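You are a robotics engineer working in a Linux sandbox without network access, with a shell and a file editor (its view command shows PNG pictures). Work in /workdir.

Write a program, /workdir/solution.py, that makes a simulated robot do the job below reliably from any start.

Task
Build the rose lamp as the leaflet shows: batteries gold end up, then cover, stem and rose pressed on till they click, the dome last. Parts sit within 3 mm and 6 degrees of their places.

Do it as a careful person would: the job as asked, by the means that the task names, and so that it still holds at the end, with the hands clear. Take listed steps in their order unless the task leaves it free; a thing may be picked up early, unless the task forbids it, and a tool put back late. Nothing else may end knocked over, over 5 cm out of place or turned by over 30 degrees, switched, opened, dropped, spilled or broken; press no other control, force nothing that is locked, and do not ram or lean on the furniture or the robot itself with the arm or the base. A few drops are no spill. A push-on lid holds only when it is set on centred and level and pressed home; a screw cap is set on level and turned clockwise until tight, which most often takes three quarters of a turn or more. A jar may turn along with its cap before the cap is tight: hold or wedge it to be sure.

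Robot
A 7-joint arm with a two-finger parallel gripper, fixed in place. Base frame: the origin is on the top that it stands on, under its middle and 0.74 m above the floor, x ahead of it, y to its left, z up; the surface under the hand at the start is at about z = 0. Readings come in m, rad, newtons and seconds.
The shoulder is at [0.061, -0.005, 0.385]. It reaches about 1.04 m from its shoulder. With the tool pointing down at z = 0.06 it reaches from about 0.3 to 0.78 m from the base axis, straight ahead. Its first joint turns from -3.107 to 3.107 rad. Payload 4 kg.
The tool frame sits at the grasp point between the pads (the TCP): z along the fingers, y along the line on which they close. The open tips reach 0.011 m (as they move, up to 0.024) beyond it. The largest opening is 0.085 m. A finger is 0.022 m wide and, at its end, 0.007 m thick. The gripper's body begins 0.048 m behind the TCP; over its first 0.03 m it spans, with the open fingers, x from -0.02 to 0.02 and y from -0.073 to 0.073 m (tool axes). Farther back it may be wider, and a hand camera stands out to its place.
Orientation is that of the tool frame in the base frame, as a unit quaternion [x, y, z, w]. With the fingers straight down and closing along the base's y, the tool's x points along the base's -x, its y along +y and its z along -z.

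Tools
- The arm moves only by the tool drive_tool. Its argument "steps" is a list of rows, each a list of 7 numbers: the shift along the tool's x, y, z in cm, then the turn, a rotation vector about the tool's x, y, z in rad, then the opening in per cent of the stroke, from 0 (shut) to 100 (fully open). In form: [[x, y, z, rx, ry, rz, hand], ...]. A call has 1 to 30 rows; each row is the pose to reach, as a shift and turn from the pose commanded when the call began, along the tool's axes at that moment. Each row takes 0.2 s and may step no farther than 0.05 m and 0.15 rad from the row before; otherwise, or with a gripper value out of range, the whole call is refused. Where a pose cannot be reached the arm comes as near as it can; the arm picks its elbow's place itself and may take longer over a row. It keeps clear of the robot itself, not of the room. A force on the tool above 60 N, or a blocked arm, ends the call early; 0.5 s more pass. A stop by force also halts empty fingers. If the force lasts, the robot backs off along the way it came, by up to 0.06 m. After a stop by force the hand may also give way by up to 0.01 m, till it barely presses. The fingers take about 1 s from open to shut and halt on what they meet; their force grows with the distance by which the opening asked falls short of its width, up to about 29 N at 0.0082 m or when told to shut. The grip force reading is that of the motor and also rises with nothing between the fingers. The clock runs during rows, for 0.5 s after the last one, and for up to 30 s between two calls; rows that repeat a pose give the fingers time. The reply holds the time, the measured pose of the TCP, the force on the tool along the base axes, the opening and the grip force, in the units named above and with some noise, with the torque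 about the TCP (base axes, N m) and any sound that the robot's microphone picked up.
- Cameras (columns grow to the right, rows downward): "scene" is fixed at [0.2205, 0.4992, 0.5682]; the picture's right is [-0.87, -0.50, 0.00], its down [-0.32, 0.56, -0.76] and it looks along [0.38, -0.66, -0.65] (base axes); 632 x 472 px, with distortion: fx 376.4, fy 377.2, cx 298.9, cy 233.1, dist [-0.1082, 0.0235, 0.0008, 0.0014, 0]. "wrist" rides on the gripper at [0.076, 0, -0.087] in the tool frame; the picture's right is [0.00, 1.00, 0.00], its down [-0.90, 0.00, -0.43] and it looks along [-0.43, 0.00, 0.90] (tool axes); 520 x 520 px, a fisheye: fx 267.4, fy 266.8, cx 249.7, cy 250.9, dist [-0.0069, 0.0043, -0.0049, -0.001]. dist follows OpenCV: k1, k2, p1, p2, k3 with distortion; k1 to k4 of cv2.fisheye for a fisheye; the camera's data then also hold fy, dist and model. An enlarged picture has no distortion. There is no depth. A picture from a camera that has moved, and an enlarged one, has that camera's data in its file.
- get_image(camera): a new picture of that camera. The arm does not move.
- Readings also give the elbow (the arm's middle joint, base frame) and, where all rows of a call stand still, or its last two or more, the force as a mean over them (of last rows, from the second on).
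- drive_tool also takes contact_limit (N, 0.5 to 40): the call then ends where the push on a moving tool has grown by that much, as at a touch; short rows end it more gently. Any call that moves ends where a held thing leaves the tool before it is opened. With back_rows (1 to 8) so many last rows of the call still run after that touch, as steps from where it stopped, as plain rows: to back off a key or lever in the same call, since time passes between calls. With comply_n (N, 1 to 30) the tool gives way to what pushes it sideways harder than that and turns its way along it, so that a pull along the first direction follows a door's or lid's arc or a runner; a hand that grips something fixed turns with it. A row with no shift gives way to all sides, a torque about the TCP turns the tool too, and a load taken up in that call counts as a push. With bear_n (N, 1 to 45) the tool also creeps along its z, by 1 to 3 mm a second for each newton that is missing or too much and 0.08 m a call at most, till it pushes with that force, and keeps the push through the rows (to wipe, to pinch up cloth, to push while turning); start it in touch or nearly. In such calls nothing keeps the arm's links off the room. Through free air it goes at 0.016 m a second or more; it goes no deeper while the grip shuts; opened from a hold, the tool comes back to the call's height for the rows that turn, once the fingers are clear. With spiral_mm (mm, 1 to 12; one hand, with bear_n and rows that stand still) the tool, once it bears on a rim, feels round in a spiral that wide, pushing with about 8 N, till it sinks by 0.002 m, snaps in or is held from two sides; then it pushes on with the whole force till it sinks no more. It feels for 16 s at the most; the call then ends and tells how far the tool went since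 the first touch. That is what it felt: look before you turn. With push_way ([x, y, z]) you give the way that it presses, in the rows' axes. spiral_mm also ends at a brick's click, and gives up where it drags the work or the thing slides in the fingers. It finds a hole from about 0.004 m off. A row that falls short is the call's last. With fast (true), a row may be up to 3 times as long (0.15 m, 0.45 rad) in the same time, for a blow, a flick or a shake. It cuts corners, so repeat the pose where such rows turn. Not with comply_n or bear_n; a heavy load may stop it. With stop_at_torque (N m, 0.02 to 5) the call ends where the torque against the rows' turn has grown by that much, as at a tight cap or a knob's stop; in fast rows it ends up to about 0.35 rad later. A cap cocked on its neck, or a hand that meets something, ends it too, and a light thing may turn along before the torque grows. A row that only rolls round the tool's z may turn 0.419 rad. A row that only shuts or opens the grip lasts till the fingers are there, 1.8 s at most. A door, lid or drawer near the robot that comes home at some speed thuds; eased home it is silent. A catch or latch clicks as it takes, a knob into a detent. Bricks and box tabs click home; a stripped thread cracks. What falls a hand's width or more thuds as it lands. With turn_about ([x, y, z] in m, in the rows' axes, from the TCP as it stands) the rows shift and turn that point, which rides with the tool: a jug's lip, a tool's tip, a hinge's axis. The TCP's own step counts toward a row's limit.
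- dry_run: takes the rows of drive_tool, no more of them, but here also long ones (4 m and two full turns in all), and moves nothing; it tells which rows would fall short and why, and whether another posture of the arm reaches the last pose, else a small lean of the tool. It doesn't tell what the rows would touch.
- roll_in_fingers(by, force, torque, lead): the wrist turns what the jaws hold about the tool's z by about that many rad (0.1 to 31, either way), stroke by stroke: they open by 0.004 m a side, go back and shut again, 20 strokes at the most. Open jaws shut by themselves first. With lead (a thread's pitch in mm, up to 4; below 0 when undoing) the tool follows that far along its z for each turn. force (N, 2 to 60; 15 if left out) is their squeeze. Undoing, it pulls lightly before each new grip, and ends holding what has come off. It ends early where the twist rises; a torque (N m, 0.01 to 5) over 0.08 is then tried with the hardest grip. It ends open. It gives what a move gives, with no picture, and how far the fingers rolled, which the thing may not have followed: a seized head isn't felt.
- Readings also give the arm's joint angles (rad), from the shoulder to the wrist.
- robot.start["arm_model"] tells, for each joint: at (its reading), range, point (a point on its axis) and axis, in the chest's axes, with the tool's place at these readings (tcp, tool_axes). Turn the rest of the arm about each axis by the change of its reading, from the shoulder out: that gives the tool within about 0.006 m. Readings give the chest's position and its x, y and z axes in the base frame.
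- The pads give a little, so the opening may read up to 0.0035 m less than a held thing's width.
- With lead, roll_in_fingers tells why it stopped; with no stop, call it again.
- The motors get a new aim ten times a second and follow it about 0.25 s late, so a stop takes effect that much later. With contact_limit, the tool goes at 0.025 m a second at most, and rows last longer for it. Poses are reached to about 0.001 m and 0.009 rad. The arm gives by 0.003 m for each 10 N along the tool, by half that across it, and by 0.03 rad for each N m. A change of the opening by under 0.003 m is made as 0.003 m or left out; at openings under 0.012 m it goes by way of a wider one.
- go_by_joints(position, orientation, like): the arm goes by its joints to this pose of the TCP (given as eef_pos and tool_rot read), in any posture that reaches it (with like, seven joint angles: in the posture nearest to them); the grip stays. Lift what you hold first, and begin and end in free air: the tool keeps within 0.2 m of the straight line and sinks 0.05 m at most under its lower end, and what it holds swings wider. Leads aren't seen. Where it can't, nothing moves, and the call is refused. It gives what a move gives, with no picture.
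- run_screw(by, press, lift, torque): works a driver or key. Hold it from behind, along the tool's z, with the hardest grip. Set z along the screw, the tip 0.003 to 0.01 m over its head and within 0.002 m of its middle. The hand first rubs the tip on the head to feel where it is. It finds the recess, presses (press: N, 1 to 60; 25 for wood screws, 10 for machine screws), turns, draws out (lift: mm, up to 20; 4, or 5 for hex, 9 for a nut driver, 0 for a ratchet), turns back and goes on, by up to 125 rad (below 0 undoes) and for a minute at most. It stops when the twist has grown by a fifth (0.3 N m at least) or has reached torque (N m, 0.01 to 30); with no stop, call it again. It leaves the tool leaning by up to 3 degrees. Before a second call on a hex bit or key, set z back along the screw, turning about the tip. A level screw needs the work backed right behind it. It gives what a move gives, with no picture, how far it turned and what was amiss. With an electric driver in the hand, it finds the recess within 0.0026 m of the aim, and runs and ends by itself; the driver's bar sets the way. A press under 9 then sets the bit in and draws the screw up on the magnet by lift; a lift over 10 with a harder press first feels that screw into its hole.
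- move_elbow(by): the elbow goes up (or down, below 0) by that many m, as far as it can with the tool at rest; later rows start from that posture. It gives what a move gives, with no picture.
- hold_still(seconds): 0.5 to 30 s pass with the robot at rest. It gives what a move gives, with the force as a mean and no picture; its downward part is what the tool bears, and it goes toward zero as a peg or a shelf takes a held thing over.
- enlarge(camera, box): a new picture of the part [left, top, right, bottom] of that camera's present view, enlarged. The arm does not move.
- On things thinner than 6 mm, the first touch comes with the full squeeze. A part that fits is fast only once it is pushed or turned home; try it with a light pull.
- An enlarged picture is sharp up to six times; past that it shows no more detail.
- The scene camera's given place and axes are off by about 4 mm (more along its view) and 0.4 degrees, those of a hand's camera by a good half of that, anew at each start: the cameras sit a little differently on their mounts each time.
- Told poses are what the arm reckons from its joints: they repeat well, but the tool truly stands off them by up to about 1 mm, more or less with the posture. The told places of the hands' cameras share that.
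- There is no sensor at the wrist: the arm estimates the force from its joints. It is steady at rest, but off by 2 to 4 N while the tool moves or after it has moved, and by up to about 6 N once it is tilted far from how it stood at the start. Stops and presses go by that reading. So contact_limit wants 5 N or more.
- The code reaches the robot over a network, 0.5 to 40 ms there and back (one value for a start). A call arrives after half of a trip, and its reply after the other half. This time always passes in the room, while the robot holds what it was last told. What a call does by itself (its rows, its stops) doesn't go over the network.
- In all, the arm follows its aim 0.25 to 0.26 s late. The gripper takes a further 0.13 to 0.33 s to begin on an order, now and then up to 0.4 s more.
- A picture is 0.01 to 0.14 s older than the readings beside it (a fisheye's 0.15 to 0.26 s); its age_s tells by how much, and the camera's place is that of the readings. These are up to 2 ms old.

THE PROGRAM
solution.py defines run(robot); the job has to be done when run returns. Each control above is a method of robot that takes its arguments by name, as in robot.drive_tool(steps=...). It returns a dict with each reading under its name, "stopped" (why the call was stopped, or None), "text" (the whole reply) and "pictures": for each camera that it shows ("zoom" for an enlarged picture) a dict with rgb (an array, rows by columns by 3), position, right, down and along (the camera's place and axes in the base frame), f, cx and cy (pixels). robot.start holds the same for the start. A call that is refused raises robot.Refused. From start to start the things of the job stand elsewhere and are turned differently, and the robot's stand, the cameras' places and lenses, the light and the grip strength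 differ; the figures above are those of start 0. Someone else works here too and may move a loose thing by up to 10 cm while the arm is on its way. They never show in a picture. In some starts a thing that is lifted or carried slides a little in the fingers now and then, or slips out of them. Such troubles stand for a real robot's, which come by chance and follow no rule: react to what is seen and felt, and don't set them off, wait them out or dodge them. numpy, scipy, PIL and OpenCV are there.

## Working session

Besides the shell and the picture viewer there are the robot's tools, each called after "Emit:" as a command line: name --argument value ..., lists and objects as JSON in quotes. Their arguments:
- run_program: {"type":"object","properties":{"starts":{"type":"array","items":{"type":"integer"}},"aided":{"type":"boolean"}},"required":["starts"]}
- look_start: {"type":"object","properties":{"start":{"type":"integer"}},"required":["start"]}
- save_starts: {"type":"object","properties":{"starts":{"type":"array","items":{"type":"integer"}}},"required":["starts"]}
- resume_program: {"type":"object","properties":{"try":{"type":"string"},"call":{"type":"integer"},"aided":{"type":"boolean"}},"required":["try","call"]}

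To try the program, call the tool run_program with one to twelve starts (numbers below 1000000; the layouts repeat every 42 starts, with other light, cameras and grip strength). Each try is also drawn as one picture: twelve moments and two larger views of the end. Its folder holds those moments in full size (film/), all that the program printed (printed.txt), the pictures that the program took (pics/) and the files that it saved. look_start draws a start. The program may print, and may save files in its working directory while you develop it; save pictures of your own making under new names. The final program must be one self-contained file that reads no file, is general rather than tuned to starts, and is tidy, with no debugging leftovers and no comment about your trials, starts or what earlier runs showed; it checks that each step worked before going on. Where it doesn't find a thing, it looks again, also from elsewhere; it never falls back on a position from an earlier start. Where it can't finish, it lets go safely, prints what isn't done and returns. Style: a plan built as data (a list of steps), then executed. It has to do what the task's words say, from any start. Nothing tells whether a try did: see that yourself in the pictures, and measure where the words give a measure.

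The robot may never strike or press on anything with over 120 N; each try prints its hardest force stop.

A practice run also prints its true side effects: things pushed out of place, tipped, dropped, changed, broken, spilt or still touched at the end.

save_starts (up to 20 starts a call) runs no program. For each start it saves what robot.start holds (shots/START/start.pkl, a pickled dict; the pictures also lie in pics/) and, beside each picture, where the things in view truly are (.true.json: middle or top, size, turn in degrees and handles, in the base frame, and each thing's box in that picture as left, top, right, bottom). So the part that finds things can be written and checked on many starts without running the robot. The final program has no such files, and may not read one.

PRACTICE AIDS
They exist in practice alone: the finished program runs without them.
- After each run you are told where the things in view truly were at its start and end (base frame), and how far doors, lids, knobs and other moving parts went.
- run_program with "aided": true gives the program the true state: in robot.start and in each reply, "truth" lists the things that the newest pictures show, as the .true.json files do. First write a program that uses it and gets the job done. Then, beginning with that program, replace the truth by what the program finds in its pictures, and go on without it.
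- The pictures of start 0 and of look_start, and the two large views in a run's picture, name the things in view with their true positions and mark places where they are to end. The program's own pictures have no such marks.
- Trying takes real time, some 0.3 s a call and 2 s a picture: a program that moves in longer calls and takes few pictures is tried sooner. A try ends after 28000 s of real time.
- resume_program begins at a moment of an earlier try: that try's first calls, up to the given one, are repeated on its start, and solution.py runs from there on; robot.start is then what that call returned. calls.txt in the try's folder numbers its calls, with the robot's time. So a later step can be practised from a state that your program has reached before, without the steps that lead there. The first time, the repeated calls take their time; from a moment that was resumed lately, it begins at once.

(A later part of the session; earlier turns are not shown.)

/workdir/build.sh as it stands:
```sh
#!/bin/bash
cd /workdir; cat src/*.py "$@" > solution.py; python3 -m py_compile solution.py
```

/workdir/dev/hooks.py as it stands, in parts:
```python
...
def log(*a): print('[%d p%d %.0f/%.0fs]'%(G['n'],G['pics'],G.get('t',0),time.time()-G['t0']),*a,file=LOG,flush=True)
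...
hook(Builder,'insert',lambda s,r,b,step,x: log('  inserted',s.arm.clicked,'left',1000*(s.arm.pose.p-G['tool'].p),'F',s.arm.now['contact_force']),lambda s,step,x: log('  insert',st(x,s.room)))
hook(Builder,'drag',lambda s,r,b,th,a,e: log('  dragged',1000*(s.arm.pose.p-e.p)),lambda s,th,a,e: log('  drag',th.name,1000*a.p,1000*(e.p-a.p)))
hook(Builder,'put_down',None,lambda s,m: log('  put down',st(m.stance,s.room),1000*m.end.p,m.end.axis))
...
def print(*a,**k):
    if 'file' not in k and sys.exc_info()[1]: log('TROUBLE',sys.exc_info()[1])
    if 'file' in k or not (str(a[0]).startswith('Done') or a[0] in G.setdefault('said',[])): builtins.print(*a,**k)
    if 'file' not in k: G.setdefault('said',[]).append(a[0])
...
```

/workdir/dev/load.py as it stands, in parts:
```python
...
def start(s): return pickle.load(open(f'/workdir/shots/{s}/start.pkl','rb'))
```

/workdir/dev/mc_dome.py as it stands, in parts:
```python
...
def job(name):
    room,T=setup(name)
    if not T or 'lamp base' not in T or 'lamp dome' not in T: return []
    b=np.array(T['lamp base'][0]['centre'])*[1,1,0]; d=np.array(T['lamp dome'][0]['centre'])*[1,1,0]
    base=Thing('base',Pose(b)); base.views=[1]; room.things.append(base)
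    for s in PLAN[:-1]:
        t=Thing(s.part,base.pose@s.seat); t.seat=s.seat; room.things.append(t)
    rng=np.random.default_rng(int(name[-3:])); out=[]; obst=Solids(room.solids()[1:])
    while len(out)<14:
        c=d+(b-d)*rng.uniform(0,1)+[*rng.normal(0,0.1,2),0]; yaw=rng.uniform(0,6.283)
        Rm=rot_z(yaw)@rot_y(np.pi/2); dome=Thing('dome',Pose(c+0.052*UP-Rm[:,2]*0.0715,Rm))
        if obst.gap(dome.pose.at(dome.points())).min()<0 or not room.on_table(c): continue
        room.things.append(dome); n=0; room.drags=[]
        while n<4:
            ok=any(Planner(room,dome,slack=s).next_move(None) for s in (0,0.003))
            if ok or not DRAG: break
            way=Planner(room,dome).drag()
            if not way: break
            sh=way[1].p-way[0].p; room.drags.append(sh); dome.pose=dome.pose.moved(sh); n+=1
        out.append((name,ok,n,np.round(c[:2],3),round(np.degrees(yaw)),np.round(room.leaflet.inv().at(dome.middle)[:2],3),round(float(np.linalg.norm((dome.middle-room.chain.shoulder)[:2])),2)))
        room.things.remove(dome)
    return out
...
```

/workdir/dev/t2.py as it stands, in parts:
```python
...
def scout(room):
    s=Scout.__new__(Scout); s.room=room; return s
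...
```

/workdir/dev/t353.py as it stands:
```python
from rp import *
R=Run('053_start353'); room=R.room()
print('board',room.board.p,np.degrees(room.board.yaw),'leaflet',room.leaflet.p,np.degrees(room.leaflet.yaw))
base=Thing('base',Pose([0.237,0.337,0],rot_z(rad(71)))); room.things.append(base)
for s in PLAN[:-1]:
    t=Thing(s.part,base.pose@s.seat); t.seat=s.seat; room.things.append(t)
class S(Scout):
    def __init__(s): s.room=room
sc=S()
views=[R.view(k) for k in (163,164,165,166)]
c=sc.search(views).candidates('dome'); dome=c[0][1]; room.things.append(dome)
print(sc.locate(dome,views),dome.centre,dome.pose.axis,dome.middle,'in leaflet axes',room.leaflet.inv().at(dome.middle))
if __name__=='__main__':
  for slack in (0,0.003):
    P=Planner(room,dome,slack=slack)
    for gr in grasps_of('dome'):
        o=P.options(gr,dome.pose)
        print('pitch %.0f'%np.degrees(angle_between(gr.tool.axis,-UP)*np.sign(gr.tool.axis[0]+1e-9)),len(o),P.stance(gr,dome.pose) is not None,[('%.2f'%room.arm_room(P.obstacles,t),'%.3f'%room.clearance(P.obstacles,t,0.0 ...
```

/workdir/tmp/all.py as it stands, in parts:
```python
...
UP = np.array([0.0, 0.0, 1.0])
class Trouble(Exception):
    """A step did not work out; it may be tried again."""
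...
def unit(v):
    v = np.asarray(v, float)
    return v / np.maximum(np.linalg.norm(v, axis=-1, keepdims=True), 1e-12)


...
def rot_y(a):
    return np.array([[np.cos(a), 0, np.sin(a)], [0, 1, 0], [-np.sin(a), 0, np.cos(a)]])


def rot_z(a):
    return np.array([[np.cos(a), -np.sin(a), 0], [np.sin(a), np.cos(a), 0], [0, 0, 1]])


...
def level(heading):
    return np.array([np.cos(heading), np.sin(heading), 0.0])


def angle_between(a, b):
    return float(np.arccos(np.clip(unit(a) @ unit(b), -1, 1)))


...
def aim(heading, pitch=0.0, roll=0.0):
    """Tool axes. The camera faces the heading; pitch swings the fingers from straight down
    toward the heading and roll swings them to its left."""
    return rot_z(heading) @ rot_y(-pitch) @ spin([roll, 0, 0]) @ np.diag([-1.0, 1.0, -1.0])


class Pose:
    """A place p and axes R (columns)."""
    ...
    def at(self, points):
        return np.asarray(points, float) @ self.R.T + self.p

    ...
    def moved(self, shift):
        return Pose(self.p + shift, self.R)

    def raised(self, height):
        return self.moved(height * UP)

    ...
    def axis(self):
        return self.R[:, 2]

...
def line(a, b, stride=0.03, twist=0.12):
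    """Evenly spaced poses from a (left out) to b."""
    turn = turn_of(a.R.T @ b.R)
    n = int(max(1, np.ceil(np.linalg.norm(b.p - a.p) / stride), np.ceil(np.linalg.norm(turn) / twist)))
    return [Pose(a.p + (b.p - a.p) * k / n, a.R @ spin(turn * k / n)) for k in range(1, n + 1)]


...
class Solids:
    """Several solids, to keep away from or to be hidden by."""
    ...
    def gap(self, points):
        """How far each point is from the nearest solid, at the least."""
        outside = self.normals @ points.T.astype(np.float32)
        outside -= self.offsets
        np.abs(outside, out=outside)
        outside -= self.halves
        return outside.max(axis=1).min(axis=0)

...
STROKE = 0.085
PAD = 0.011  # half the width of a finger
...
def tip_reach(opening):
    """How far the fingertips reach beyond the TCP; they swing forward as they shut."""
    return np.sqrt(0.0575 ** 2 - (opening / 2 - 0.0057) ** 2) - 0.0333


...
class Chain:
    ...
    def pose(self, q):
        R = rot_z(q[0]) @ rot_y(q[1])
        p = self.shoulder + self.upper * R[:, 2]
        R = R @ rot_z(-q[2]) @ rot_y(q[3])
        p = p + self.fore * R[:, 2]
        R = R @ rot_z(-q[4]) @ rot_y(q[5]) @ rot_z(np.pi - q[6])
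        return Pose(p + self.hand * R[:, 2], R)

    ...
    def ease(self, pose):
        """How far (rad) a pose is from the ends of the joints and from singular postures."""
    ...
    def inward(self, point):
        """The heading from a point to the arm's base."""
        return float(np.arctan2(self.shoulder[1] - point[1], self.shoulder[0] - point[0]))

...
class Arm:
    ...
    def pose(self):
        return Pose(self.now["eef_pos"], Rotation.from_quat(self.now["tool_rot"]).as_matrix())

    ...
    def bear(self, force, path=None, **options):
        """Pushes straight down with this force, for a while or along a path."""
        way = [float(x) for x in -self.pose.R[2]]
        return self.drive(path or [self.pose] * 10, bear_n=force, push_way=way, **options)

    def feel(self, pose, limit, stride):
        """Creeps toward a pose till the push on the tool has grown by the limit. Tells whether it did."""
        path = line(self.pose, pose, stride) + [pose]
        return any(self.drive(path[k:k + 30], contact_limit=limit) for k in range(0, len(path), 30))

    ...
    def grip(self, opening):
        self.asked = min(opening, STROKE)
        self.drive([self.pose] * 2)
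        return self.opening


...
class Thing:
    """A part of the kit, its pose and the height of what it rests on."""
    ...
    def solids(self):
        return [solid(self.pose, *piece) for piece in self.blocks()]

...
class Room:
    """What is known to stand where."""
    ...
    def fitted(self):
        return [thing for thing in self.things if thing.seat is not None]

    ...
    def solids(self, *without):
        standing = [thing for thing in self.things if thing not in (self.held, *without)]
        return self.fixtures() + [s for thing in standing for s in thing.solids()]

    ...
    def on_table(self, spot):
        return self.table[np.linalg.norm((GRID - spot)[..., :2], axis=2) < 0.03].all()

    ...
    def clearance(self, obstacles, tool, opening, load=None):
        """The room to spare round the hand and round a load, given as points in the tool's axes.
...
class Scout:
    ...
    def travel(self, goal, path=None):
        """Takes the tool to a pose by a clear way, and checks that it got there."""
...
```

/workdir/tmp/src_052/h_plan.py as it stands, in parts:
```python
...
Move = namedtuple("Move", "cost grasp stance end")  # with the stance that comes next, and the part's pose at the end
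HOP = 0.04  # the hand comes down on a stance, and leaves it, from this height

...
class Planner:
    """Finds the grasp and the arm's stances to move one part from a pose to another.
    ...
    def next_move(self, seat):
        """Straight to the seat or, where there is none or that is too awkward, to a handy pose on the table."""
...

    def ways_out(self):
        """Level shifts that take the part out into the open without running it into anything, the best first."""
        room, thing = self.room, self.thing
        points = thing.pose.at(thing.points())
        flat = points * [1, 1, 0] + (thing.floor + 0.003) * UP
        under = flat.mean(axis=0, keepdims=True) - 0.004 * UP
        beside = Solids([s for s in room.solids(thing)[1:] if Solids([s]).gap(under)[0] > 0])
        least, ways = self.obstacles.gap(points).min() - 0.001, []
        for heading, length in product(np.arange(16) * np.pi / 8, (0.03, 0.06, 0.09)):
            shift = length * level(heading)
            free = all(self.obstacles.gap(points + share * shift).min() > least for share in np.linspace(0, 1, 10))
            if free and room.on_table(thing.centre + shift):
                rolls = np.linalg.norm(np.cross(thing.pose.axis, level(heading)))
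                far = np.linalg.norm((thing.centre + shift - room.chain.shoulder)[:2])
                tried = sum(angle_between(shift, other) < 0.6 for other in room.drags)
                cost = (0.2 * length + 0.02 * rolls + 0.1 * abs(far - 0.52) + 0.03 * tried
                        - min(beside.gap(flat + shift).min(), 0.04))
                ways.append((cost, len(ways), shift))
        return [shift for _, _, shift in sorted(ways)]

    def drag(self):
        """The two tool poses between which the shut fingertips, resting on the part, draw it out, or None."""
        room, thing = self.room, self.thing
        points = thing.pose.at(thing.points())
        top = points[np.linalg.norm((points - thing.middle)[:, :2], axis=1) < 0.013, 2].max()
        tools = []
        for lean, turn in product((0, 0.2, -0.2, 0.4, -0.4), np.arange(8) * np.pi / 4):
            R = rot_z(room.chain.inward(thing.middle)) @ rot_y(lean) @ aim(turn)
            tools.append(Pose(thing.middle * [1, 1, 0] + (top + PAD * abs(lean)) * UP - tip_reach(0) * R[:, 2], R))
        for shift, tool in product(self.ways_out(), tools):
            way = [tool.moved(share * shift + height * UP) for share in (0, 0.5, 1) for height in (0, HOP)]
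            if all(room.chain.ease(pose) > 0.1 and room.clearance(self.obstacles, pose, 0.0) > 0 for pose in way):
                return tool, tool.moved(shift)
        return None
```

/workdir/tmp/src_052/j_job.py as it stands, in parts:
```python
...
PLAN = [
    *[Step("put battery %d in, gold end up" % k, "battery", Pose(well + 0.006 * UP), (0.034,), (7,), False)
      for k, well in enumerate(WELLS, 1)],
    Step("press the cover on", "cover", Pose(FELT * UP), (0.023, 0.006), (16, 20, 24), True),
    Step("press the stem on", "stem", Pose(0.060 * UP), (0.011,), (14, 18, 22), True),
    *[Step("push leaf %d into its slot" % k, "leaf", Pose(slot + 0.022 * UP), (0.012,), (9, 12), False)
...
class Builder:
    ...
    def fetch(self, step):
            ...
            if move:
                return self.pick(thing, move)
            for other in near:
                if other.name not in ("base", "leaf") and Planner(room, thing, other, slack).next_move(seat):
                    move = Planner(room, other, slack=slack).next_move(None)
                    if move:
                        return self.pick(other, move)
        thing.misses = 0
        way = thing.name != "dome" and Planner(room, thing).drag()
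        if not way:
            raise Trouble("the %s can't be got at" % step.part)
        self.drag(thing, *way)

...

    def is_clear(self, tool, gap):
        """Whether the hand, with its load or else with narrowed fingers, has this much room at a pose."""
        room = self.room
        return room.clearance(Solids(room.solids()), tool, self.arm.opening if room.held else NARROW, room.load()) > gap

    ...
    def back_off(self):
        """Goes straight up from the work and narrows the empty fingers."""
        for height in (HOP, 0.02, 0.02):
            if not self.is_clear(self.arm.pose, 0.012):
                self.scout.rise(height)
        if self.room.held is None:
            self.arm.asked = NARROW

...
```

```bash
cd /workdir; python3 - <<'E'
p='src/h_plan.py'; s=open(p).read()
old=s[s.index('    def ways_out(self):'):]
new='''    def ways_out(self):
        """Level shifts that take the part out into the open without running it into anything, the best first."""
        room, thing = self.room, self.thing
        points = thing.pose.at(thing.points())
        flat = points * [1, 1, 0] + (thing.floor + 0.003) * UP
        under = flat.mean(axis=0, keepdims=True) - 0.004 * UP
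        beside = Solids([s for s in room.solids(thing)[1:] if Solids([s]).gap(under)[0] > 0])
        least, ways = min(self.obstacles.gap(points).min(), 0) - 0.001, []
        shifts = [length * level(k * np.pi / 8) for k in range(16) for length in (0.03, 0.06, 0.09)]
        if thing.toppled:  # any other way, it would roll from under the fingers
            shifts = [0.04 * k * unit(thing.pose.axis * [1, 1, 0]) for k in range(-5, 6) if k]
        for shift in shifts:
            free = all(self.obstacles.gap(points + share * shift).min() > least for share in np.linspace(0, 1, 10))
            if free and room.on_table(thing.centre + shift):
                rolls = np.linalg.norm(np.cross(thing.pose.axis, unit(shift)))
                far = np.linalg.norm((thing.centre + shift - room.chain.shoulder)[:2])
                tried = sum(angle_between(shift, other) < 0.6 for other in room.drags)
                cost = (0.2 * np.linalg.norm(shift) + 0.02 * rolls + 0.1 * abs(far - 0.52) + 0.03 * tried
                        - min(beside.gap(flat + shift).min(), 0.04))
                if thing.toppled:
                    cost += not Planner(room, Thing(thing.name, thing.pose.moved(shift)), thing).next_move(None)
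                ways.append((cost, len(ways), shift))
        return [shift for _, _, shift in sorted(ways)]

    def drag(self):
        """The two tool poses between which the shut fingertips, resting on the part, draw it out, or None."""
        room, thing = self.room, self.thing
        points, spot = thing.pose.at(thing.points()), thing.centre if thing.toppled else thing.middle
        top = points[np.linalg.norm((points - spot)[:, :2], axis=1) < 0.013, 2].max()
        tools = []
        for lean, turn in product((0, 0.2, -0.2, 0.4, -0.4), np.arange(8) * np.pi / 4):
            R = rot_z(room.chain.inward(spot)) @ rot_y(lean) @ aim(turn)
            tools.append(Pose(spot * [1, 1, 0] + (top + PAD * abs(lean)) * UP - tip_reach(0) * R[:, 2], R))
        for shift, tool in product(self.ways_out(), tools):
            way = [tool.moved(share * shift + height * UP) for share in (0, 0.5, 1) for height in (0, HOP)]
            if all(room.chain.ease(pose) > 0.1 and room.clearance(self.obstacles, pose, 0.0) > 0 for pose in way):
                return tool, tool.moved(shift)
        return None
'''
new=new.replace("min(self.obstacles.gap(points).min(), 0) - 0.001","self.obstacles.gap(points).min() - 0.001")
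open(p,'w').write(s.replace(old,new))
E
cd dev; time OMP_NUM_THREADS=1 timeout 570 python3 mc_dome.py 1
```

```text
252 feasible 235 with drags 26
('049_start337', False, 4, array([ 0.38 , -0.141]), 282, array([0.356, 0.036]), 0.39)
('049_start339', False, 4, array([0.251, 0.06 ]), 202, array([ 0.365, -0.331]), 0.14)
('053_start344', False, 4, array([ 0.321, -0.117]), 192, array([ 0.4 , -0.11]), 0.24)
('053_start344', False, 0, array([ 0.264, -0.13 ]), 132, array([ 0.393, -0.169]), 0.18)
('053_start345', False, 0, array([ 0.333, -0.308]), 325, array([0.508, 0.076]), 0.47)
('053_start346', False, 0, array([ 0.247, -0.335]), 296, array([0.29 , 0.061]), 0.45)
('053_start347', False, 0, array([ 0.231, -0.071]), 150, array([ 0.342, -0.236]), 0.12)
('053_start347', False, 4, array([ 0.215, -0.142]), 106, array([ 0.357, -0.191]), 0.16)
('053_start347', False, 4, array([ 0.264, -0.174]), 137, array([ 0.377, -0.141]), 0.21)
('053_start351', False, 0, array([ 0.484, -0.127]), 20, array([0.256, 0.07 ]), 0.49)
('053_start352', False, 4, array([0.265, 0.093]), 237, array([ 0.366, -0.209]), 0.18)
('053_start352', False, 0, array([ 0.354, -0.092]), 146, array([ 0.387, -0.088]), 0.25)
('053_start352', False, 4, array([0.293, 0.098]), 213, array([ 0.343, -0.217]), 0.19)
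('053_start353', False, 0, array([0.448, 0.126]), 192, array([0.352, 0.002]), 0.35)
('053_start353', False, 0, array([0.341, 0.061]), 332, array([0.433, 0.011]), 0.34)
('053_start353', False, 0, array([0.241, 0.031]), 338, array([ 0.457, -0.086]), 0.24)
('053_start353', False, 0, array([0.286, 0.083]), 185, array([ 0.388, -0.161]), 0.18)
real	1m57.720s
user	3m39.987s
sys	0m1.416s
```

```bash
cd /workdir; python3 - <<'E'
p='src/h_plan.py'; s=open(p).read()
old=s[s.index('    def ways_out(self):'):]
new='''    def ways_out(self):
        """Level shifts that take the part out into the open without running it into anything, the best first."""
        room, thing = self.room, self.thing
        points = thing.pose.at(thing.points())
        flat = points * [1, 1, 0] + (thing.floor + 0.003) * UP
        under = flat.mean(axis=0, keepdims=True) - 0.004 * UP
        beside = Solids([s for s in room.solids(thing)[1:] if Solids([s]).gap(under)[0] > 0])
        least, ways = self.obstacles.gap(points).min() - 0.001, []
        lengths = (0.05, 0.1, 0.15, 0.2) if thing.toppled else (0.03, 0.06, 0.09)
        for heading, length in product(np.arange(16) * np.pi / 8, lengths):
            shift = length * level(heading)
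            free = all(self.obstacles.gap(points + share * shift).min() > least for share in np.linspace(0, 1, 10))
            if free and room.on_table(thing.centre + shift):
                rolls = np.linalg.norm(np.cross(thing.pose.axis, level(heading)))
                far = np.linalg.norm((thing.centre + shift - room.chain.shoulder)[:2])
                tried = sum(angle_between(shift, other) < 0.6 for other in room.drags)
                cost = (0.2 * length + 0.02 * rolls + 0.1 * abs(far - 0.52) + 0.03 * tried
                        - min(beside.gap(flat + shift).min(), 0.04))
                if thing.toppled:
                    cost += not Planner(room, Thing(thing.name, thing.pose.moved(shift)), thing).next_move(None)
                ways.append((cost, len(ways), shift))
        return [shift for _, _, shift in sorted(ways)]

    def tips_on_top(self):
        """Tool poses with the shut fingertips on the part's top."""
        thing = self.thing
        points = thing.pose.at(thing.points())
        top = points[np.linalg.norm((points - thing.middle)[:, :2], axis=1) < 0.013, 2].max()
        for lean, turn in product((0, 0.2, -0.2, 0.4, -0.4), np.arange(8) * np.pi / 4):
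            R = rot_z(self.room.chain.inward(thing.middle)) @ rot_y(lean) @ aim(turn)
            yield Pose(thing.middle * [1, 1, 0] + (top + PAD * abs(lean)) * UP - tip_reach(0) * R[:, 2], R)

    def tips_astride(self):
        """Tool poses with the open fingertips astride a toppled dome, which then can't roll from under them."""
        dome = self.thing.pose
        heading, above = np.arctan2(dome.axis[1], dome.axis[0]), np.sqrt(0.052 ** 2 - (STROKE / 2) ** 2)
        leans = sorted(product((0, 0.2, -0.2, 0.4, -0.4), repeat=2), key=np.linalg.norm)
        for (pitch, roll), height, turn in product(leans, (0.06, 0.025), (0, np.pi)):
            R = aim(heading + turn, pitch, roll)
            yield Pose(dome.at(height * UP) - (above + PAD * abs(pitch) + tip_reach(STROKE)) * R[:, 2], R)

    def drag(self):
        """The two tool poses between which the fingertips, resting on the part, draw it out, and their opening.
        None where there are no such poses."""
        room = self.room
        tools, opening = (self.tips_astride(), STROKE) if self.thing.toppled else (self.tips_on_top(), 0.0)
        for shift, tool in product(self.ways_out(), tools):
            way = [tool.moved(share * shift + height * UP) for share in (0, 0.5, 1) for height in (0, HOP)]
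            if all(room.chain.ease(pose) > 0.1 and room.clearance(self.obstacles, pose, opening) > 0 for pose in way):
                return tool, tool.moved(shift), opening
        return None
'''
open(p,'w').write(s.replace(old,new))
E
cd dev; cat >> t353.py <<'E'
  t=time.time(); w=Planner(room,dome).drag(); print(time.time()-t, w and (w[0].p,w[0].axis,w[1].p-w[0].p))
E
python3 t353.py | tail -1; time OMP_NUM_THREADS=1 timeout 550 python3 mc_dome.py 1
```

```text
4.3132617473602295 (array([0.3759, 0.1768, 0.092 ]), array([ 0.0584, -0.1899, -0.9801]), array([-0.1,  0. ,  0. ]))
252 feasible 250 with drags 41
('053_start347', False, 0, array([ 0.264, -0.174]), 137, array([ 0.377, -0.141]), 0.21)
('053_start353', True, 2, array([0.341, 0.061]), 332, array([ 0.343, -0.105]), 0.25)
('053_start353', False, 0, array([0.241, 0.031]), 338, array([ 0.457, -0.086]), 0.24)
real	4m19.985s
user	7m44.438s
sys	0m1.501s
```

```bash
cd /workdir; python3 - <<'E'
p='src/h_plan.py'; s=open(p).read()
old=s[s.index('    def drag(self):'):]
new='''    def drag(self):
        """How the fingertips, resting on the part, can draw it out, or None."""
        room = self.room
        tools, opening = (self.tips_astride(), STROKE) if self.thing.toppled else (self.tips_on_top(), 0.0)
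        hop = HOP + tip_reach(0) - tip_reach(opening)
        for shift, tool in product(self.ways_out(), tools):
            way = [tool.moved(share * shift + height * UP) for share in (0, 0.5, 1) for height in (0, hop)]
            if all(room.chain.ease(pose) > 0.1 and room.clearance(self.obstacles, pose, opening) > 0 for pose in way):
                return Drag(tool.raised(hop), tool, opening, shift)
        return None
'''
s=s.replace(old,new)
s=s.replace('''HOP = 0.04 ''','''Drag = namedtuple("Drag", "above tool opening shift")  # the tool's poses over the part and on it
HOP = 0.04 ''')
open(p,'w').write(s)
p='src/j_job.py'; s=open(p).read()
a=s.index('        way = thing.name != "dome" and'); b=s.index('    def is_clear(')
s=s[:a]+'''        way = (thing.toppled or thing.name != "dome") and Planner(room, thing).drag()
        if not way:
            raise Trouble("the %s can't be got at" % step.part)
        self.drag(thing, way)

    def drag(self, thing, way):
        """Draws a part along with the fingertips resting on it."""
        arm = self.arm
        self.room.drags.append(way.shift)
        self.scout.travel(way.above)
        arm.grip(way.opening)
        arm.feel(way.tool.raised(-0.01), 5, 0.001)
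        arm.bear(6, [arm.pose] * 20)
        arm.bear(6, line(arm.pose, arm.pose.moved(way.shift), max(0.004, np.linalg.norm(way.shift) / 29)))
        thing.pose, thing.views = thing.pose.moved(way.shift), []
        self.back_off()

'''+s[b:]
open(p,'w').write(s)
p='dev/hooks.py'; s=open(p).read()
s=s.replace("""lambda s,r,b,th,a,e: log('  dragged',1000*(s.arm.pose.p-e.p)),lambda s,th,a,e: log('  drag',th.name,1000*a.p,1000*(e.p-a.p))""","""lambda s,r,b,th,w: log('  dragged',1000*(s.arm.pose.p-w.tool.p-w.shift)),lambda s,th,w: log('  drag',th.name,1000*w.tool.p,w.tool.axis*100,1000*w.shift,'axis',100*th.pose.axis)""")
open(p,'w').write(s)
p='dev/mc_dome.py'; s=open(p).read()
s=s.replace("sh=way[1].p-way[0].p","sh=way.shift"); open(p,'w').write(s)
E
cat > dev/domeonly.py <<'E'

# ---- test: resume with all but the dome fitted
FULL=list(PLAN); PLAN[:]=PLAN[-1:]
_missing=Room.missing
Room.missing=lambda s,n: _missing(s,n) if n in('base','dome') else 0
_sb=Room.set_base
def set_base(s,pose):
    if not s.fitted() or all(t.name=='dome' for t in s.fitted()):
        for st_ in FULL[:-1]:
            t=Thing(st_.part,pose@st_.seat); t.seat=st_.seat; s.things.append(t)
    _sb(s,pose)
Room.set_base=set_base
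E
./build.sh dev/hooks.py dev/domeonly.py; sed -n '803,812p' runs/053_start353/calls.txt | tr '\n' ';'
```

```text
803 1294.3 s go_by_joints;804 1295.7 s drive_tool;805 1296.6 s go_by_joints;806 1298.1 s drive_tool;807 1298.8 s drive_tool;808 1298.8 s get_image;809 1301.3 s drive_tool;810 1302.0 s drive_tool;811 1302.0 s get_image;812 1304.5 s drive_tool;
```

Emit:
resume_program --try "053_start353" --call 815 --aided true

```text
start 353: the program crashed; ended at 1308 s after 0 calls; force stops 0; side effects: none; picture: runs/054_start353/film.png
truly, at the start (base frame, m): lamp base middle [0.237, 0.337, 0.02], turned 71.0 degrees; battery middle [-0.075, 0.579, 0.025], turned 114.0 degrees; battery middle [0.066, 0.558, 0.025], turned 118.0 degrees; battery middle [0.337, 0.687, 0.025], turned 158.0 degrees; leaf pick middle [0.25, 0.605, 0.042], turned -90.0 degrees; leaf pick middle [0.25, 0.545, 0.042], turned -90.0 degrees; lamp dome middle [0.263, 0.13, 0.072], turned -120.0 degrees; battery cover middle [0.32, 0.5, 0.037], turned -90.0 degrees; light stem middle [0.293, 0.683, 0.006], turned 84.0 degrees; lamp rose middle [0.201, 0.663, 0.02], turned -107.0 degrees; rose lamp leaflet middle [0.484, 0.46, 0.133], turned -89.0 degrees; lamp parts board middle [0.22, 0.545, 0.009], turned -90.0 degrees
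truly, at the end (base frame, m): lamp base middle [0.237, 0.337, 0.02], turned 71.0 degrees; leaf pick middle [0.25, 0.374, 0.058], turned 71.0 degrees; leaf pick middle [0.225, 0.301, 0.058], turned 70.0 degrees; lamp dome middle [0.391, 0.172, 0.052], turned -73.0 degrees; battery cover middle [0.237, 0.337, 0.053], turned -51.0 degrees; lamp rose middle [0.238, 0.338, 0.113], turned -108.0 degrees; rose lamp leaflet middle [0.484, 0.46, 0.133], turned -89.0 degrees; lamp parts board middle [0.22, 0.545, 0.009], turned -90.0 degrees
Traceback (most recent call last):
  File "solution.py", line 2230, in run
    try: _run(Spy(robot))
         ~~~~^^^^^^^^^^^^
  File "solution.py", line 2139, in run
    builder, to_do = Builder(robot), list(PLAN)
                     ~~~~~~~^^^^^^^
  File "solution.py", line 1751, in __init__
    self.scout = Scout(robot)
                 ~~~~~^^^^^^^
  File "solution.py", line 1459, in __init__
    self.eye = Eye(self.arm)
               ~~~^^^^^^^^^^
  File "solution.py", line 554, in __init__
    self.lens = View(arm.robot.start["pictures"]["wrist"])
                     ~~~~~~~~~~~~~~~~~~~~~~~~~~~^^^^^^^^^
KeyError: 'wrist'
```

```bash
cd /workdir; cat >> dev/domeonly.py <<'E'
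_run2=run
def run(robot):
    robot.start['pictures']={c:robot.get_image(camera=c)['pictures'][c] for c in('scene','wrist')}
    _run2(robot)
E
./build.sh dev/hooks.py dev/domeonly.py; sed -n 545,575p solution.py
```

```text
        return self.maps["clear"]


class Eye:
    """The wrist camera. Its pictures lag, so the arm rests a moment before each."""

    def __init__(self, arm):
        self.arm = arm
        self.mount = np.zeros(6)
        self.lens = View(arm.robot.start["pictures"]["wrist"])

    def view(self, data):
        return View(data, self.lens.tint, self.mount, self.arm.opening)

    def whole(self):
        self.arm.follow([self.arm.pose])
        return self.view(self.arm.robot.get_image(camera="wrist")["pictures"]["wrist"])

    def scene(self):
        return View(self.arm.robot.get_image(camera="scene")["pictures"]["scene"])

    def zoom(self, point, radius):
        """An enlarged picture of the ball of this radius round a point."""
        self.arm.follow([self.arm.pose])
        camera = self.arm.pose @ CAMERA
        half = np.clip(self.lens.f[0] * radius / np.linalg.norm(point - camera.p), 40, 170)
        middle = np.clip(self.lens.pixels(point, camera), half, self.lens.size - 1 - half)
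        box = [int(round(x)) for x in (*(middle - half), *(middle + half))]
        return self.view(self.arm.robot.enlarge(camera="wrist", box=box)["pictures"]["zoom"])
```

Emit:
resume_program --try "053_start353" --call 815 --aided true

```text
start 353: the program ran to its end; ended at 1940 s after 442 calls; force stops 0; side effects: rl dome on the floor; picture: runs/055_start353/film.png
truly, at the start (base frame, m): lamp base middle [0.237, 0.337, 0.02], turned 71.0 degrees; battery middle [-0.075, 0.579, 0.025], turned 114.0 degrees; battery middle [0.066, 0.558, 0.025], turned 118.0 degrees; battery middle [0.337, 0.687, 0.025], turned 158.0 degrees; leaf pick middle [0.25, 0.605, 0.042], turned -90.0 degrees; leaf pick middle [0.25, 0.545, 0.042], turned -90.0 degrees; lamp dome middle [0.263, 0.13, 0.072], turned -120.0 degrees; battery cover middle [0.32, 0.5, 0.037], turned -90.0 degrees; light stem middle [0.293, 0.683, 0.006], turned 84.0 degrees; lamp rose middle [0.201, 0.663, 0.02], turned -107.0 degrees; rose lamp leaflet middle [0.484, 0.46, 0.133], turned -89.0 degrees; lamp parts board middle [0.22, 0.545, 0.009], turned -90.0 degrees
truly, at the end (base frame, m): lamp base middle [0.237, 0.337, 0.02], turned 71.0 degrees; leaf pick middle [0.25, 0.374, 0.058], turned 71.0 degrees; leaf pick middle [0.225, 0.301, 0.058], turned 70.0 degrees; lamp dome middle [-0.781, 0.44, -0.688], turned 84.0 degrees; battery cover middle [0.237, 0.337, 0.053], turned -51.0 degrees; lamp rose middle [0.238, 0.338, 0.113], turned -108.0 degrees; lamp parts board middle [0.22, 0.545, 0.009], turned -90.0 degrees
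set the dome over it all: the arm was stopped in row 6: the arm was blocked (hand on something outside); the commanded pose is now the measured one
set the dome over it all: there was no good place for the dome as it was held
set the dome over it all: no dome is to be found
Stopped: searched in vain for: dome. Not done: set the dome over it all.
```

```bash
cd /workdir; cut -c1-230 runs/055_start353/log.txt | head -70
```

```text
[0 p0 0/2s] STEP set the dome over it all
[11 p3 1321/11s]   board 3 share 0.98 moved [-0.9  1.5  0. ] rot [-0.   0.  -0.2]
[11 p3 1321/11s] fixtures [219.1 546.5   0. ] 89.83164639028318 [ -81.  -166.1   -0. ]
[50 p11 1383/54s]   measure base True floor 0.0 share 0.84 err[-0.   0.4  0. ] tilt 0/0 yaw 72/71.0 [ 0.8 -0.2  4.4  0.8 -2.8  1.2]
[58 p13 1407/68s]   measure dome False floor 0.0 share 0.06 err[-84.7  74.3   1.2] tilt 121/90 yaw -78/-73.0 
[58 p13 1407/68s]   found 7 ['base[237 337  20]', 'battery[220 343  31]', 'battery[241 320  31]', 'battery[250 349  31]', 'cover[237 337  53]', 'stem[237 337  82]', 'leaf[225 301  58]', 'leaf[249 374  58]', 'rose[237 337 113]'] mi
[59 p14 1407/70s]   found 1 [] missing ['dome']
[100 p23 1464/104s]   measure dome True floor 0.0 share 0.47 err[-0.9  0.6 -0. ] tilt 90/90 yaw 17/-73.0 
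[100 p23 1464/104s]   found 14 ['dome[390 173  52]'] missing []
[114 p25 1481/115s]   measure dome True floor 0.0 share 0.47 err[-0.8  0.2 -0. ] tilt 90/90 yaw 17/-73.0 
[114 p25 1481/120s]   drag dome [376.8 176.6  92. ] [  5.9 -19.  -98. ] [-100.    0.    0.] axis [95.5 29.6 -0. ]
[118 p25 1504/125s]       drive_tool {'contact_limit': 5} p [376.7 176.3  90.6] F [0.0, -0.4, 4.8] op 85.6  touch 
[119 p25 1509/127s]       drive_tool {'bear_n': 6} p [376.8 176.3  90.7] F [0.2, -0.4, 4.6] op 85.1  
[120 p25 1514/129s]       drive_tool {'bear_n': 6} p [276.9 176.7  90.3] F [3.8, -1.3, 5.2] op 85.6  
[122 p25 1517/130s]   dragged [ 0.  -0.7 57. ]
[128 p27 1525/135s]   board 2 share 0.58 moved [-0.5 -1.5 -0. ] rot [ 0.  0. -0.]
[134 p29 1535/144s]   measure dome True floor 0.0 share 0.47 err[-0.8  0.2 -0. ] tilt 90/90 yaw 17/-73.0 
[134 p29 1535/144s]   pick dome w20 c1.2 lean 15 roll -15 ease 0.27 op 36 to [-200.  380.    0.]
[156 p30 1565/155s]   picked: last look share 0.42 moved [-0.1 -0.5  0. ] rot [-0.   0.   0.2] op 19.6 g 36.9
[160 p30 1576/161s]   put down c2.5 lean 90 roll -0 ease 0.49 op 36 [-200.  380.    0.] [0. 0. 1.]
[163 p31 1579/175s]    hold share 0.19 best 0.75 moved [-14.4   0.1 -83.5] rot [ 0.  34.4  0. ] err[46.2  0.2  1.6] tilt 35/3 yaw -162/62.0
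[163 p31 1579/175s]    DRIFT dome [-0.3  0.2  3. ] -3
[164 p31 1592/179s]       drive_tool {} p [-185.3  381.2  167.3] F [-1.4, -1.3, 2.1] op 19.6  the arm was blocked (hand on something outside) 
[165 p31 1593/180s] TROUBLE the arm was stopped in row 6: the arm was blocked (hand on something outside); the commanded pose is now the measured one
[167 p31 1599/183s]       drive_tool {'contact_limit': 5} p [-186.9  380.4  141.9] F [-0.1, -3.9, 3.4] op 19.6  touch 
[168 p31 1600/183s]       drive_tool {} p [-185.7  380.4  142.1] F [0.2, -3.9, 3.0] op 29.3  thud, thud
[169 p31 1602/184s]       drive_tool {} p [-185.8  379.8  182.4] F [0.0, -3.1, -0.1] op 29.3  thud
[171 p31 1604/184s] TROUBLE there was no good place for the dome as it was held
[179 p33 1616/191s]   board 2 share 0.54 moved [-0.4 -0.4 -0. ] rot [ 0.  -0.   0.1]
[179 p33 1616/191s]   measure dome False floor 0.0 share 0.54 err[609.4 -59.5 762.6] tilt 23/90 yaw -164/84.0 
[197 p37 1640/204s]   found 6 [] missing ['dome']
[198 p38 1640/205s]   found 1 [] missing ['dome']
[221 p45 1672/224s]   found 13 [] missing ['dome']
[222 p46 1672/225s]   found 1 [] missing ['dome']
[265 p60 1724/257s]   found 16 [] missing ['dome']
[265 p60 1724/257s] TROUBLE no dome is to be found
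[272 p62 1734/262s]   board 2 share 0.55 moved [ 0.4  0.4 -0. ] rot [ 0.   0.  -0.1]
[286 p66 1751/273s]   found 6 [] missing ['dome']
[287 p67 1751/273s]   found 1 [] missing ['dome']
[309 p74 1780/292s]   found 13 [] missing ['dome']
[310 p75 1780/293s]   found 1 [] missing ['dome']
[353 p89 1832/324s]   found 16 [] missing ['dome']
[353 p89 1832/324s] TROUBLE no dome is to be found
[360 p91 1842/330s]   board 2 share 0.57 moved [ 0.2  0.1 -0. ] rot [ 0.  0. -0.]
[372 p95 1857/339s]   found 6 [] missing ['dome']
[373 p96 1857/340s]   found 1 [] missing ['dome']
[395 p103 1886/359s]   found 13 [] missing ['dome']
[396 p104 1886/360s]   found 1 [] missing ['dome']
[439 p118 1938/392s]   found 16 [] missing ['dome']
[439 p118 1938/392s] TROUBLE no dome is to be found
[439 p118 1938/392s] TROUBLE searched in vain for: dome
[440 p118 1940/393s] end stray 0.077 shelf 0.078
```

View /workdir/runs/055_start353/film.png

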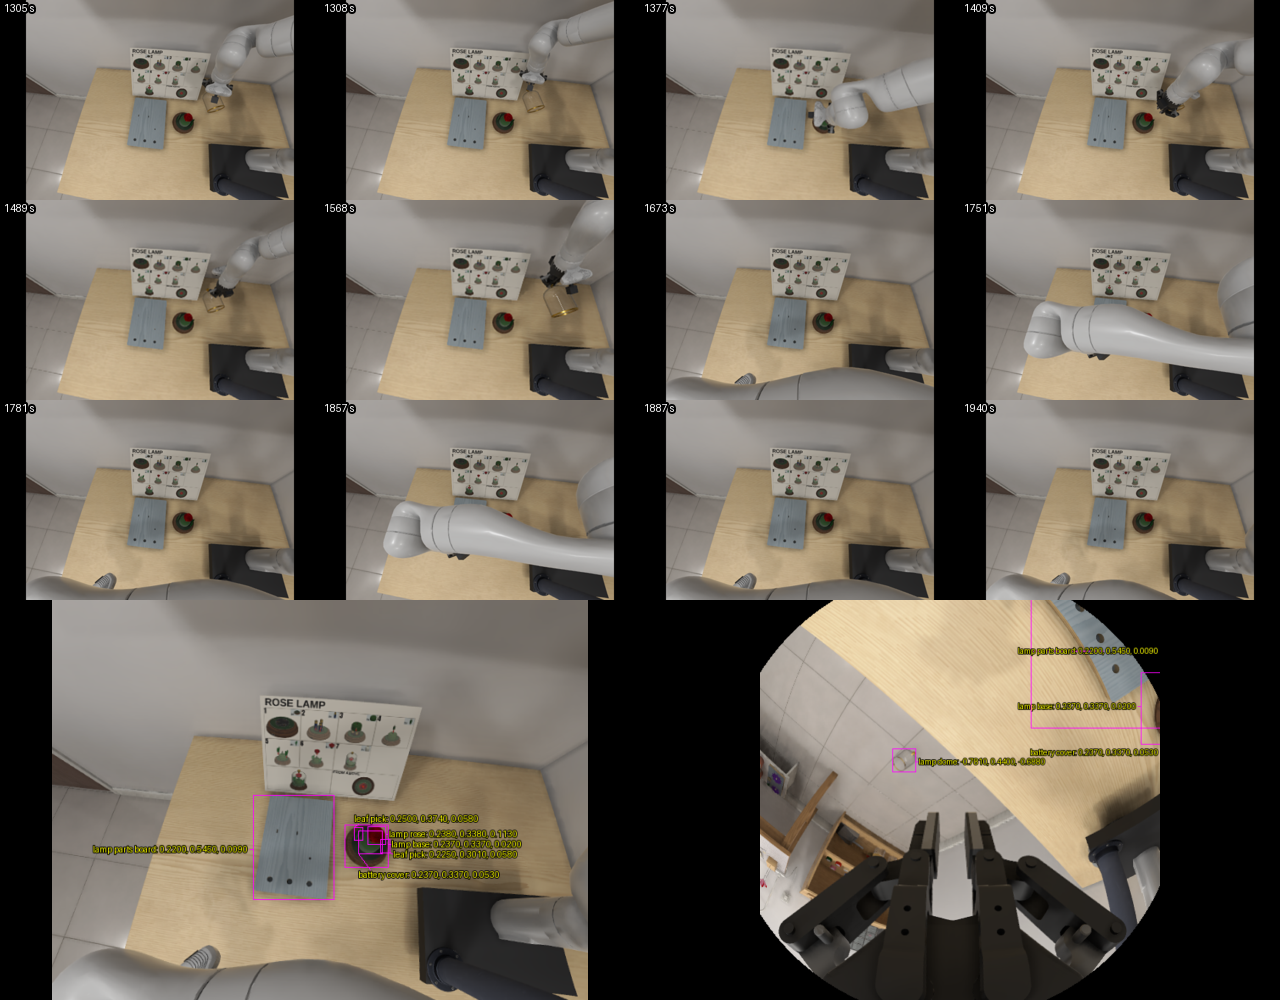

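```bash
cd /workdir/dev; ls ../runs/055_start353/pics | grep png | sort -n | sed -n '28,38p' | tr '\n' ' '; python3 pics.py 055_start353 3 520 30-35; sed -n '/^def fit_outline/,/^# -----/p' ../src/d_shape.py; sed -n '/^class Shape/,/^def /p' ../src/d_shape.py
```

```text
1003_wrist.png 1006_wrist.png 1009_zoom.png 1012_zoom.png 1028_zoom.png 1042_zoom.png 1055_wrist.png 1058_wrist.png 1061_wrist.png 1066_wrist.png 1071_wrist.png def fit_outline(shape, pose, views, leeway, frame=None, reach=0.006, blockers=(), mount=None):
    """Moves a shape till its outline lies on the edges in the pictures.

    leeway tells how far the given pose may be off: shifts along and turns about the axes of the
    frame. With mount, the wrist camera's correction is fitted too, in place.
    Gives the pose and the share of the outline that lies on an edge."""
    frame = frame or Pose(pose.p)
    scale = np.array([*leeway, *([0.003] * 3 + [0.005] * 3 if mount is not None else [])], float)
    x = np.zeros(len(scale))
    if mount is not None:
        x[6:] = mount / scale[6:]

    def place(x):
        step = x * scale
        if mount is not None:
            mount[:] = step[6:]
        return frame @ Pose(step[:3], spin(step[3:6])) @ frame.inv() @ pose

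    def misses(x):
        now = place(x)
        return np.concatenate([np.sum((view.pixels(now.at(local)) - goal) * normal, axis=1)
                               for view, local, normal, goal in edges])

    for span in [reach / 2 ** k for k in range(6) if reach / 2 ** k > 0.0006] + [0.0005]:
        now, edges, strength, scatter = place(x), [], [], []
        for view in views:
            local, normal, inside, outside = shape.outline(view, now, blockers)
            if len(local):
                per_metre = view.f[0] / np.linalg.norm(now.at(local.mean(axis=0)) - view.pose.p)
                pixels = int(np.clip(round(span * per_metre), 3, 60))
                at = view.pixels(now.at(local))
                offset, found = find_edges(view, at, normal, inside, outside, pixels)
                edges.append((view, local, normal, at + normal * offset[:, None]))
                strength += list(found)
                scatter += [max(0.7, pixels / 5)] * len(found)
        if len(strength) < 12:
            return now, 0.0
        strength, scatter = np.array(strength), np.array(scatter)
        for widen in (3.0, 1.5, 1.0, 1.0):
            miss = misses(x) / scatter
            slope = np.column_stack([(misses(x + 1e-3 * e) / scatter - miss) / 1e-3 for e in np.eye(len(x))])
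            weight = 0.25 * strength / (1 + (miss / widen) ** 2) ** 1.5
            x = x - np.linalg.solve(slope.T @ (slope * weight[:, None]) + np.eye(len(x)), slope.T @ (weight * miss) + x)
    return place(x), float(np.mean((strength > 0.3) & (np.abs(misses(x)) < 1.5)))
class Shape:
    """A thing drawn as coloured patches (colour, points, facing), stacked along its z axis.
    A patch is the hull of its points; one with facing None is a flat polygon. A patch of glass hides
    nothing. Nor does one without a colour, which only leaves open what is seen there."""

    def __init__(self, *patches):
        self.colours = np.array([patch[0] for patch in patches] + [""])
        self.vague = np.array([patch[0] not in (*COLOURS, "glass") for patch in patches] + [False])
        self.facing = [patch[2] for patch in patches]
        self.points = np.vstack([patch[1] for patch in patches])
        self.first = np.cumsum([0] + [len(patch[1]) for patch in patches])
        self.height = np.array([np.inf if patch[0] in ("glass", "") else patch[1][:, 2].mean() for patch in patches])

    def draw(self, pixels, eye_height, size):
        """From its points' pixels: a picture of patch numbers (-1 outside) and each patch's border."""
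        pixels = np.clip(pixels, -3000, 3000)
        labels = np.full(size[::-1], -1, np.int16)
        borders = []
        for k in np.argsort(-np.abs(self.height - eye_height), kind="stable"):
            if self.facing[k] and self.facing[k] * (eye_height - self.height[k]) <= 0:
                continue
            index = np.arange(self.first[k], self.first[k + 1])
            if self.facing[k] is not None:
                index = index[cv2.convexHull(pixels[index].astype(np.float32), returnPoints=False)[:, 0]]
            cv2.fillPoly(labels, [np.round(pixels[index] * 16).astype(np.int32)], int(k), shift=4)
            borders.append((k, index))
        return labels, borders

    def stamp(self, view, pose, floor=0.0):
        """The part of a picture round the thing, as slices, and the patch numbers there."""
        points = pose.at(self.points)
        points[:, 2] = np.maximum(points[:, 2], floor)
        pixels, eye = view.pixels(points), view.pose.p
        margin = 2 + 0.005 * view.f[0] / np.linalg.norm(pose.p - eye)
        low = np.clip(pixels.min(axis=0) - margin, 0, view.size - 1).astype(int)
        high = np.clip(pixels.max(axis=0) + margin + 1, low + 1, view.size).astype(int)
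        labels, _ = self.draw(pixels - low, (eye - pose.p) @ pose.axis, tuple(high - low))
        return (slice(low[1], high[1]), slice(low[0], high[0])), labels

    def outline(self, view, pose, blockers=(), spacing=5.0):
        """Points on the visible borders between colours: their places on the thing, their outward
        normals in the picture and the colours inside and outside."""
        pixels, eye = np.clip(view.pixels(pose.at(self.points)), -3000, 3000), view.pose.p
        labels, borders = self.draw(pixels, (eye - pose.p) @ pose.axis, tuple(view.size))
        rank = np.full(len(self.colours), -1)
        rank[[k for k, _ in borders]] = np.arange(len(borders))
        rows = []
        for k, i in borders:
            j = np.roll(i, -1)
            edge = pixels[j] - pixels[i]
            length = np.linalg.norm(edge, axis=1)
            ends = np.cumsum(length)
            marks = np.arange(spacing / 2, ends[-1], spacing)
            side = np.searchsorted(ends, marks)
            rest = ((ends[side] - marks) / length[side])[:, None]
            sense = np.sign(np.sum(pixels[i, 0] * pixels[j, 1] - pixels[j, 0] * pixels[i, 1]))
            rows.append(np.column_stack([self.points[i[side]] * rest + self.points[j[side]] * (1 - rest),
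                                         sense * unit(edge[side][:, ::-1] * [1, -1]), np.full(len(side), k)]))
        rows = np.vstack(rows)
        at = view.pixels(pose.at(rows[:, :3]))
        keep = view.shows(at, 6)
        if view.hand or blockers:
            keep &= ~Solids([*view.hand, *blockers]).hide(eye, pose.at(rows[:, :3]))
        local, normal, patch, at = rows[keep, :3], rows[keep, 3:5], rows[keep, 5].astype(int), at[keep]
        inner, outer = (labels[tuple(np.round(at + s * normal).astype(int).T[::-1])] for s in (-2, 2))
        keep = (inner == patch) & (self.colours[outer] != self.colours[patch]) & (rank[outer] < rank[patch])
        return local[keep], normal[keep], self.colours[patch[keep]], self.colours[outer[keep]]


def find_edges(view, at, normal, inside, outside, reach):
```

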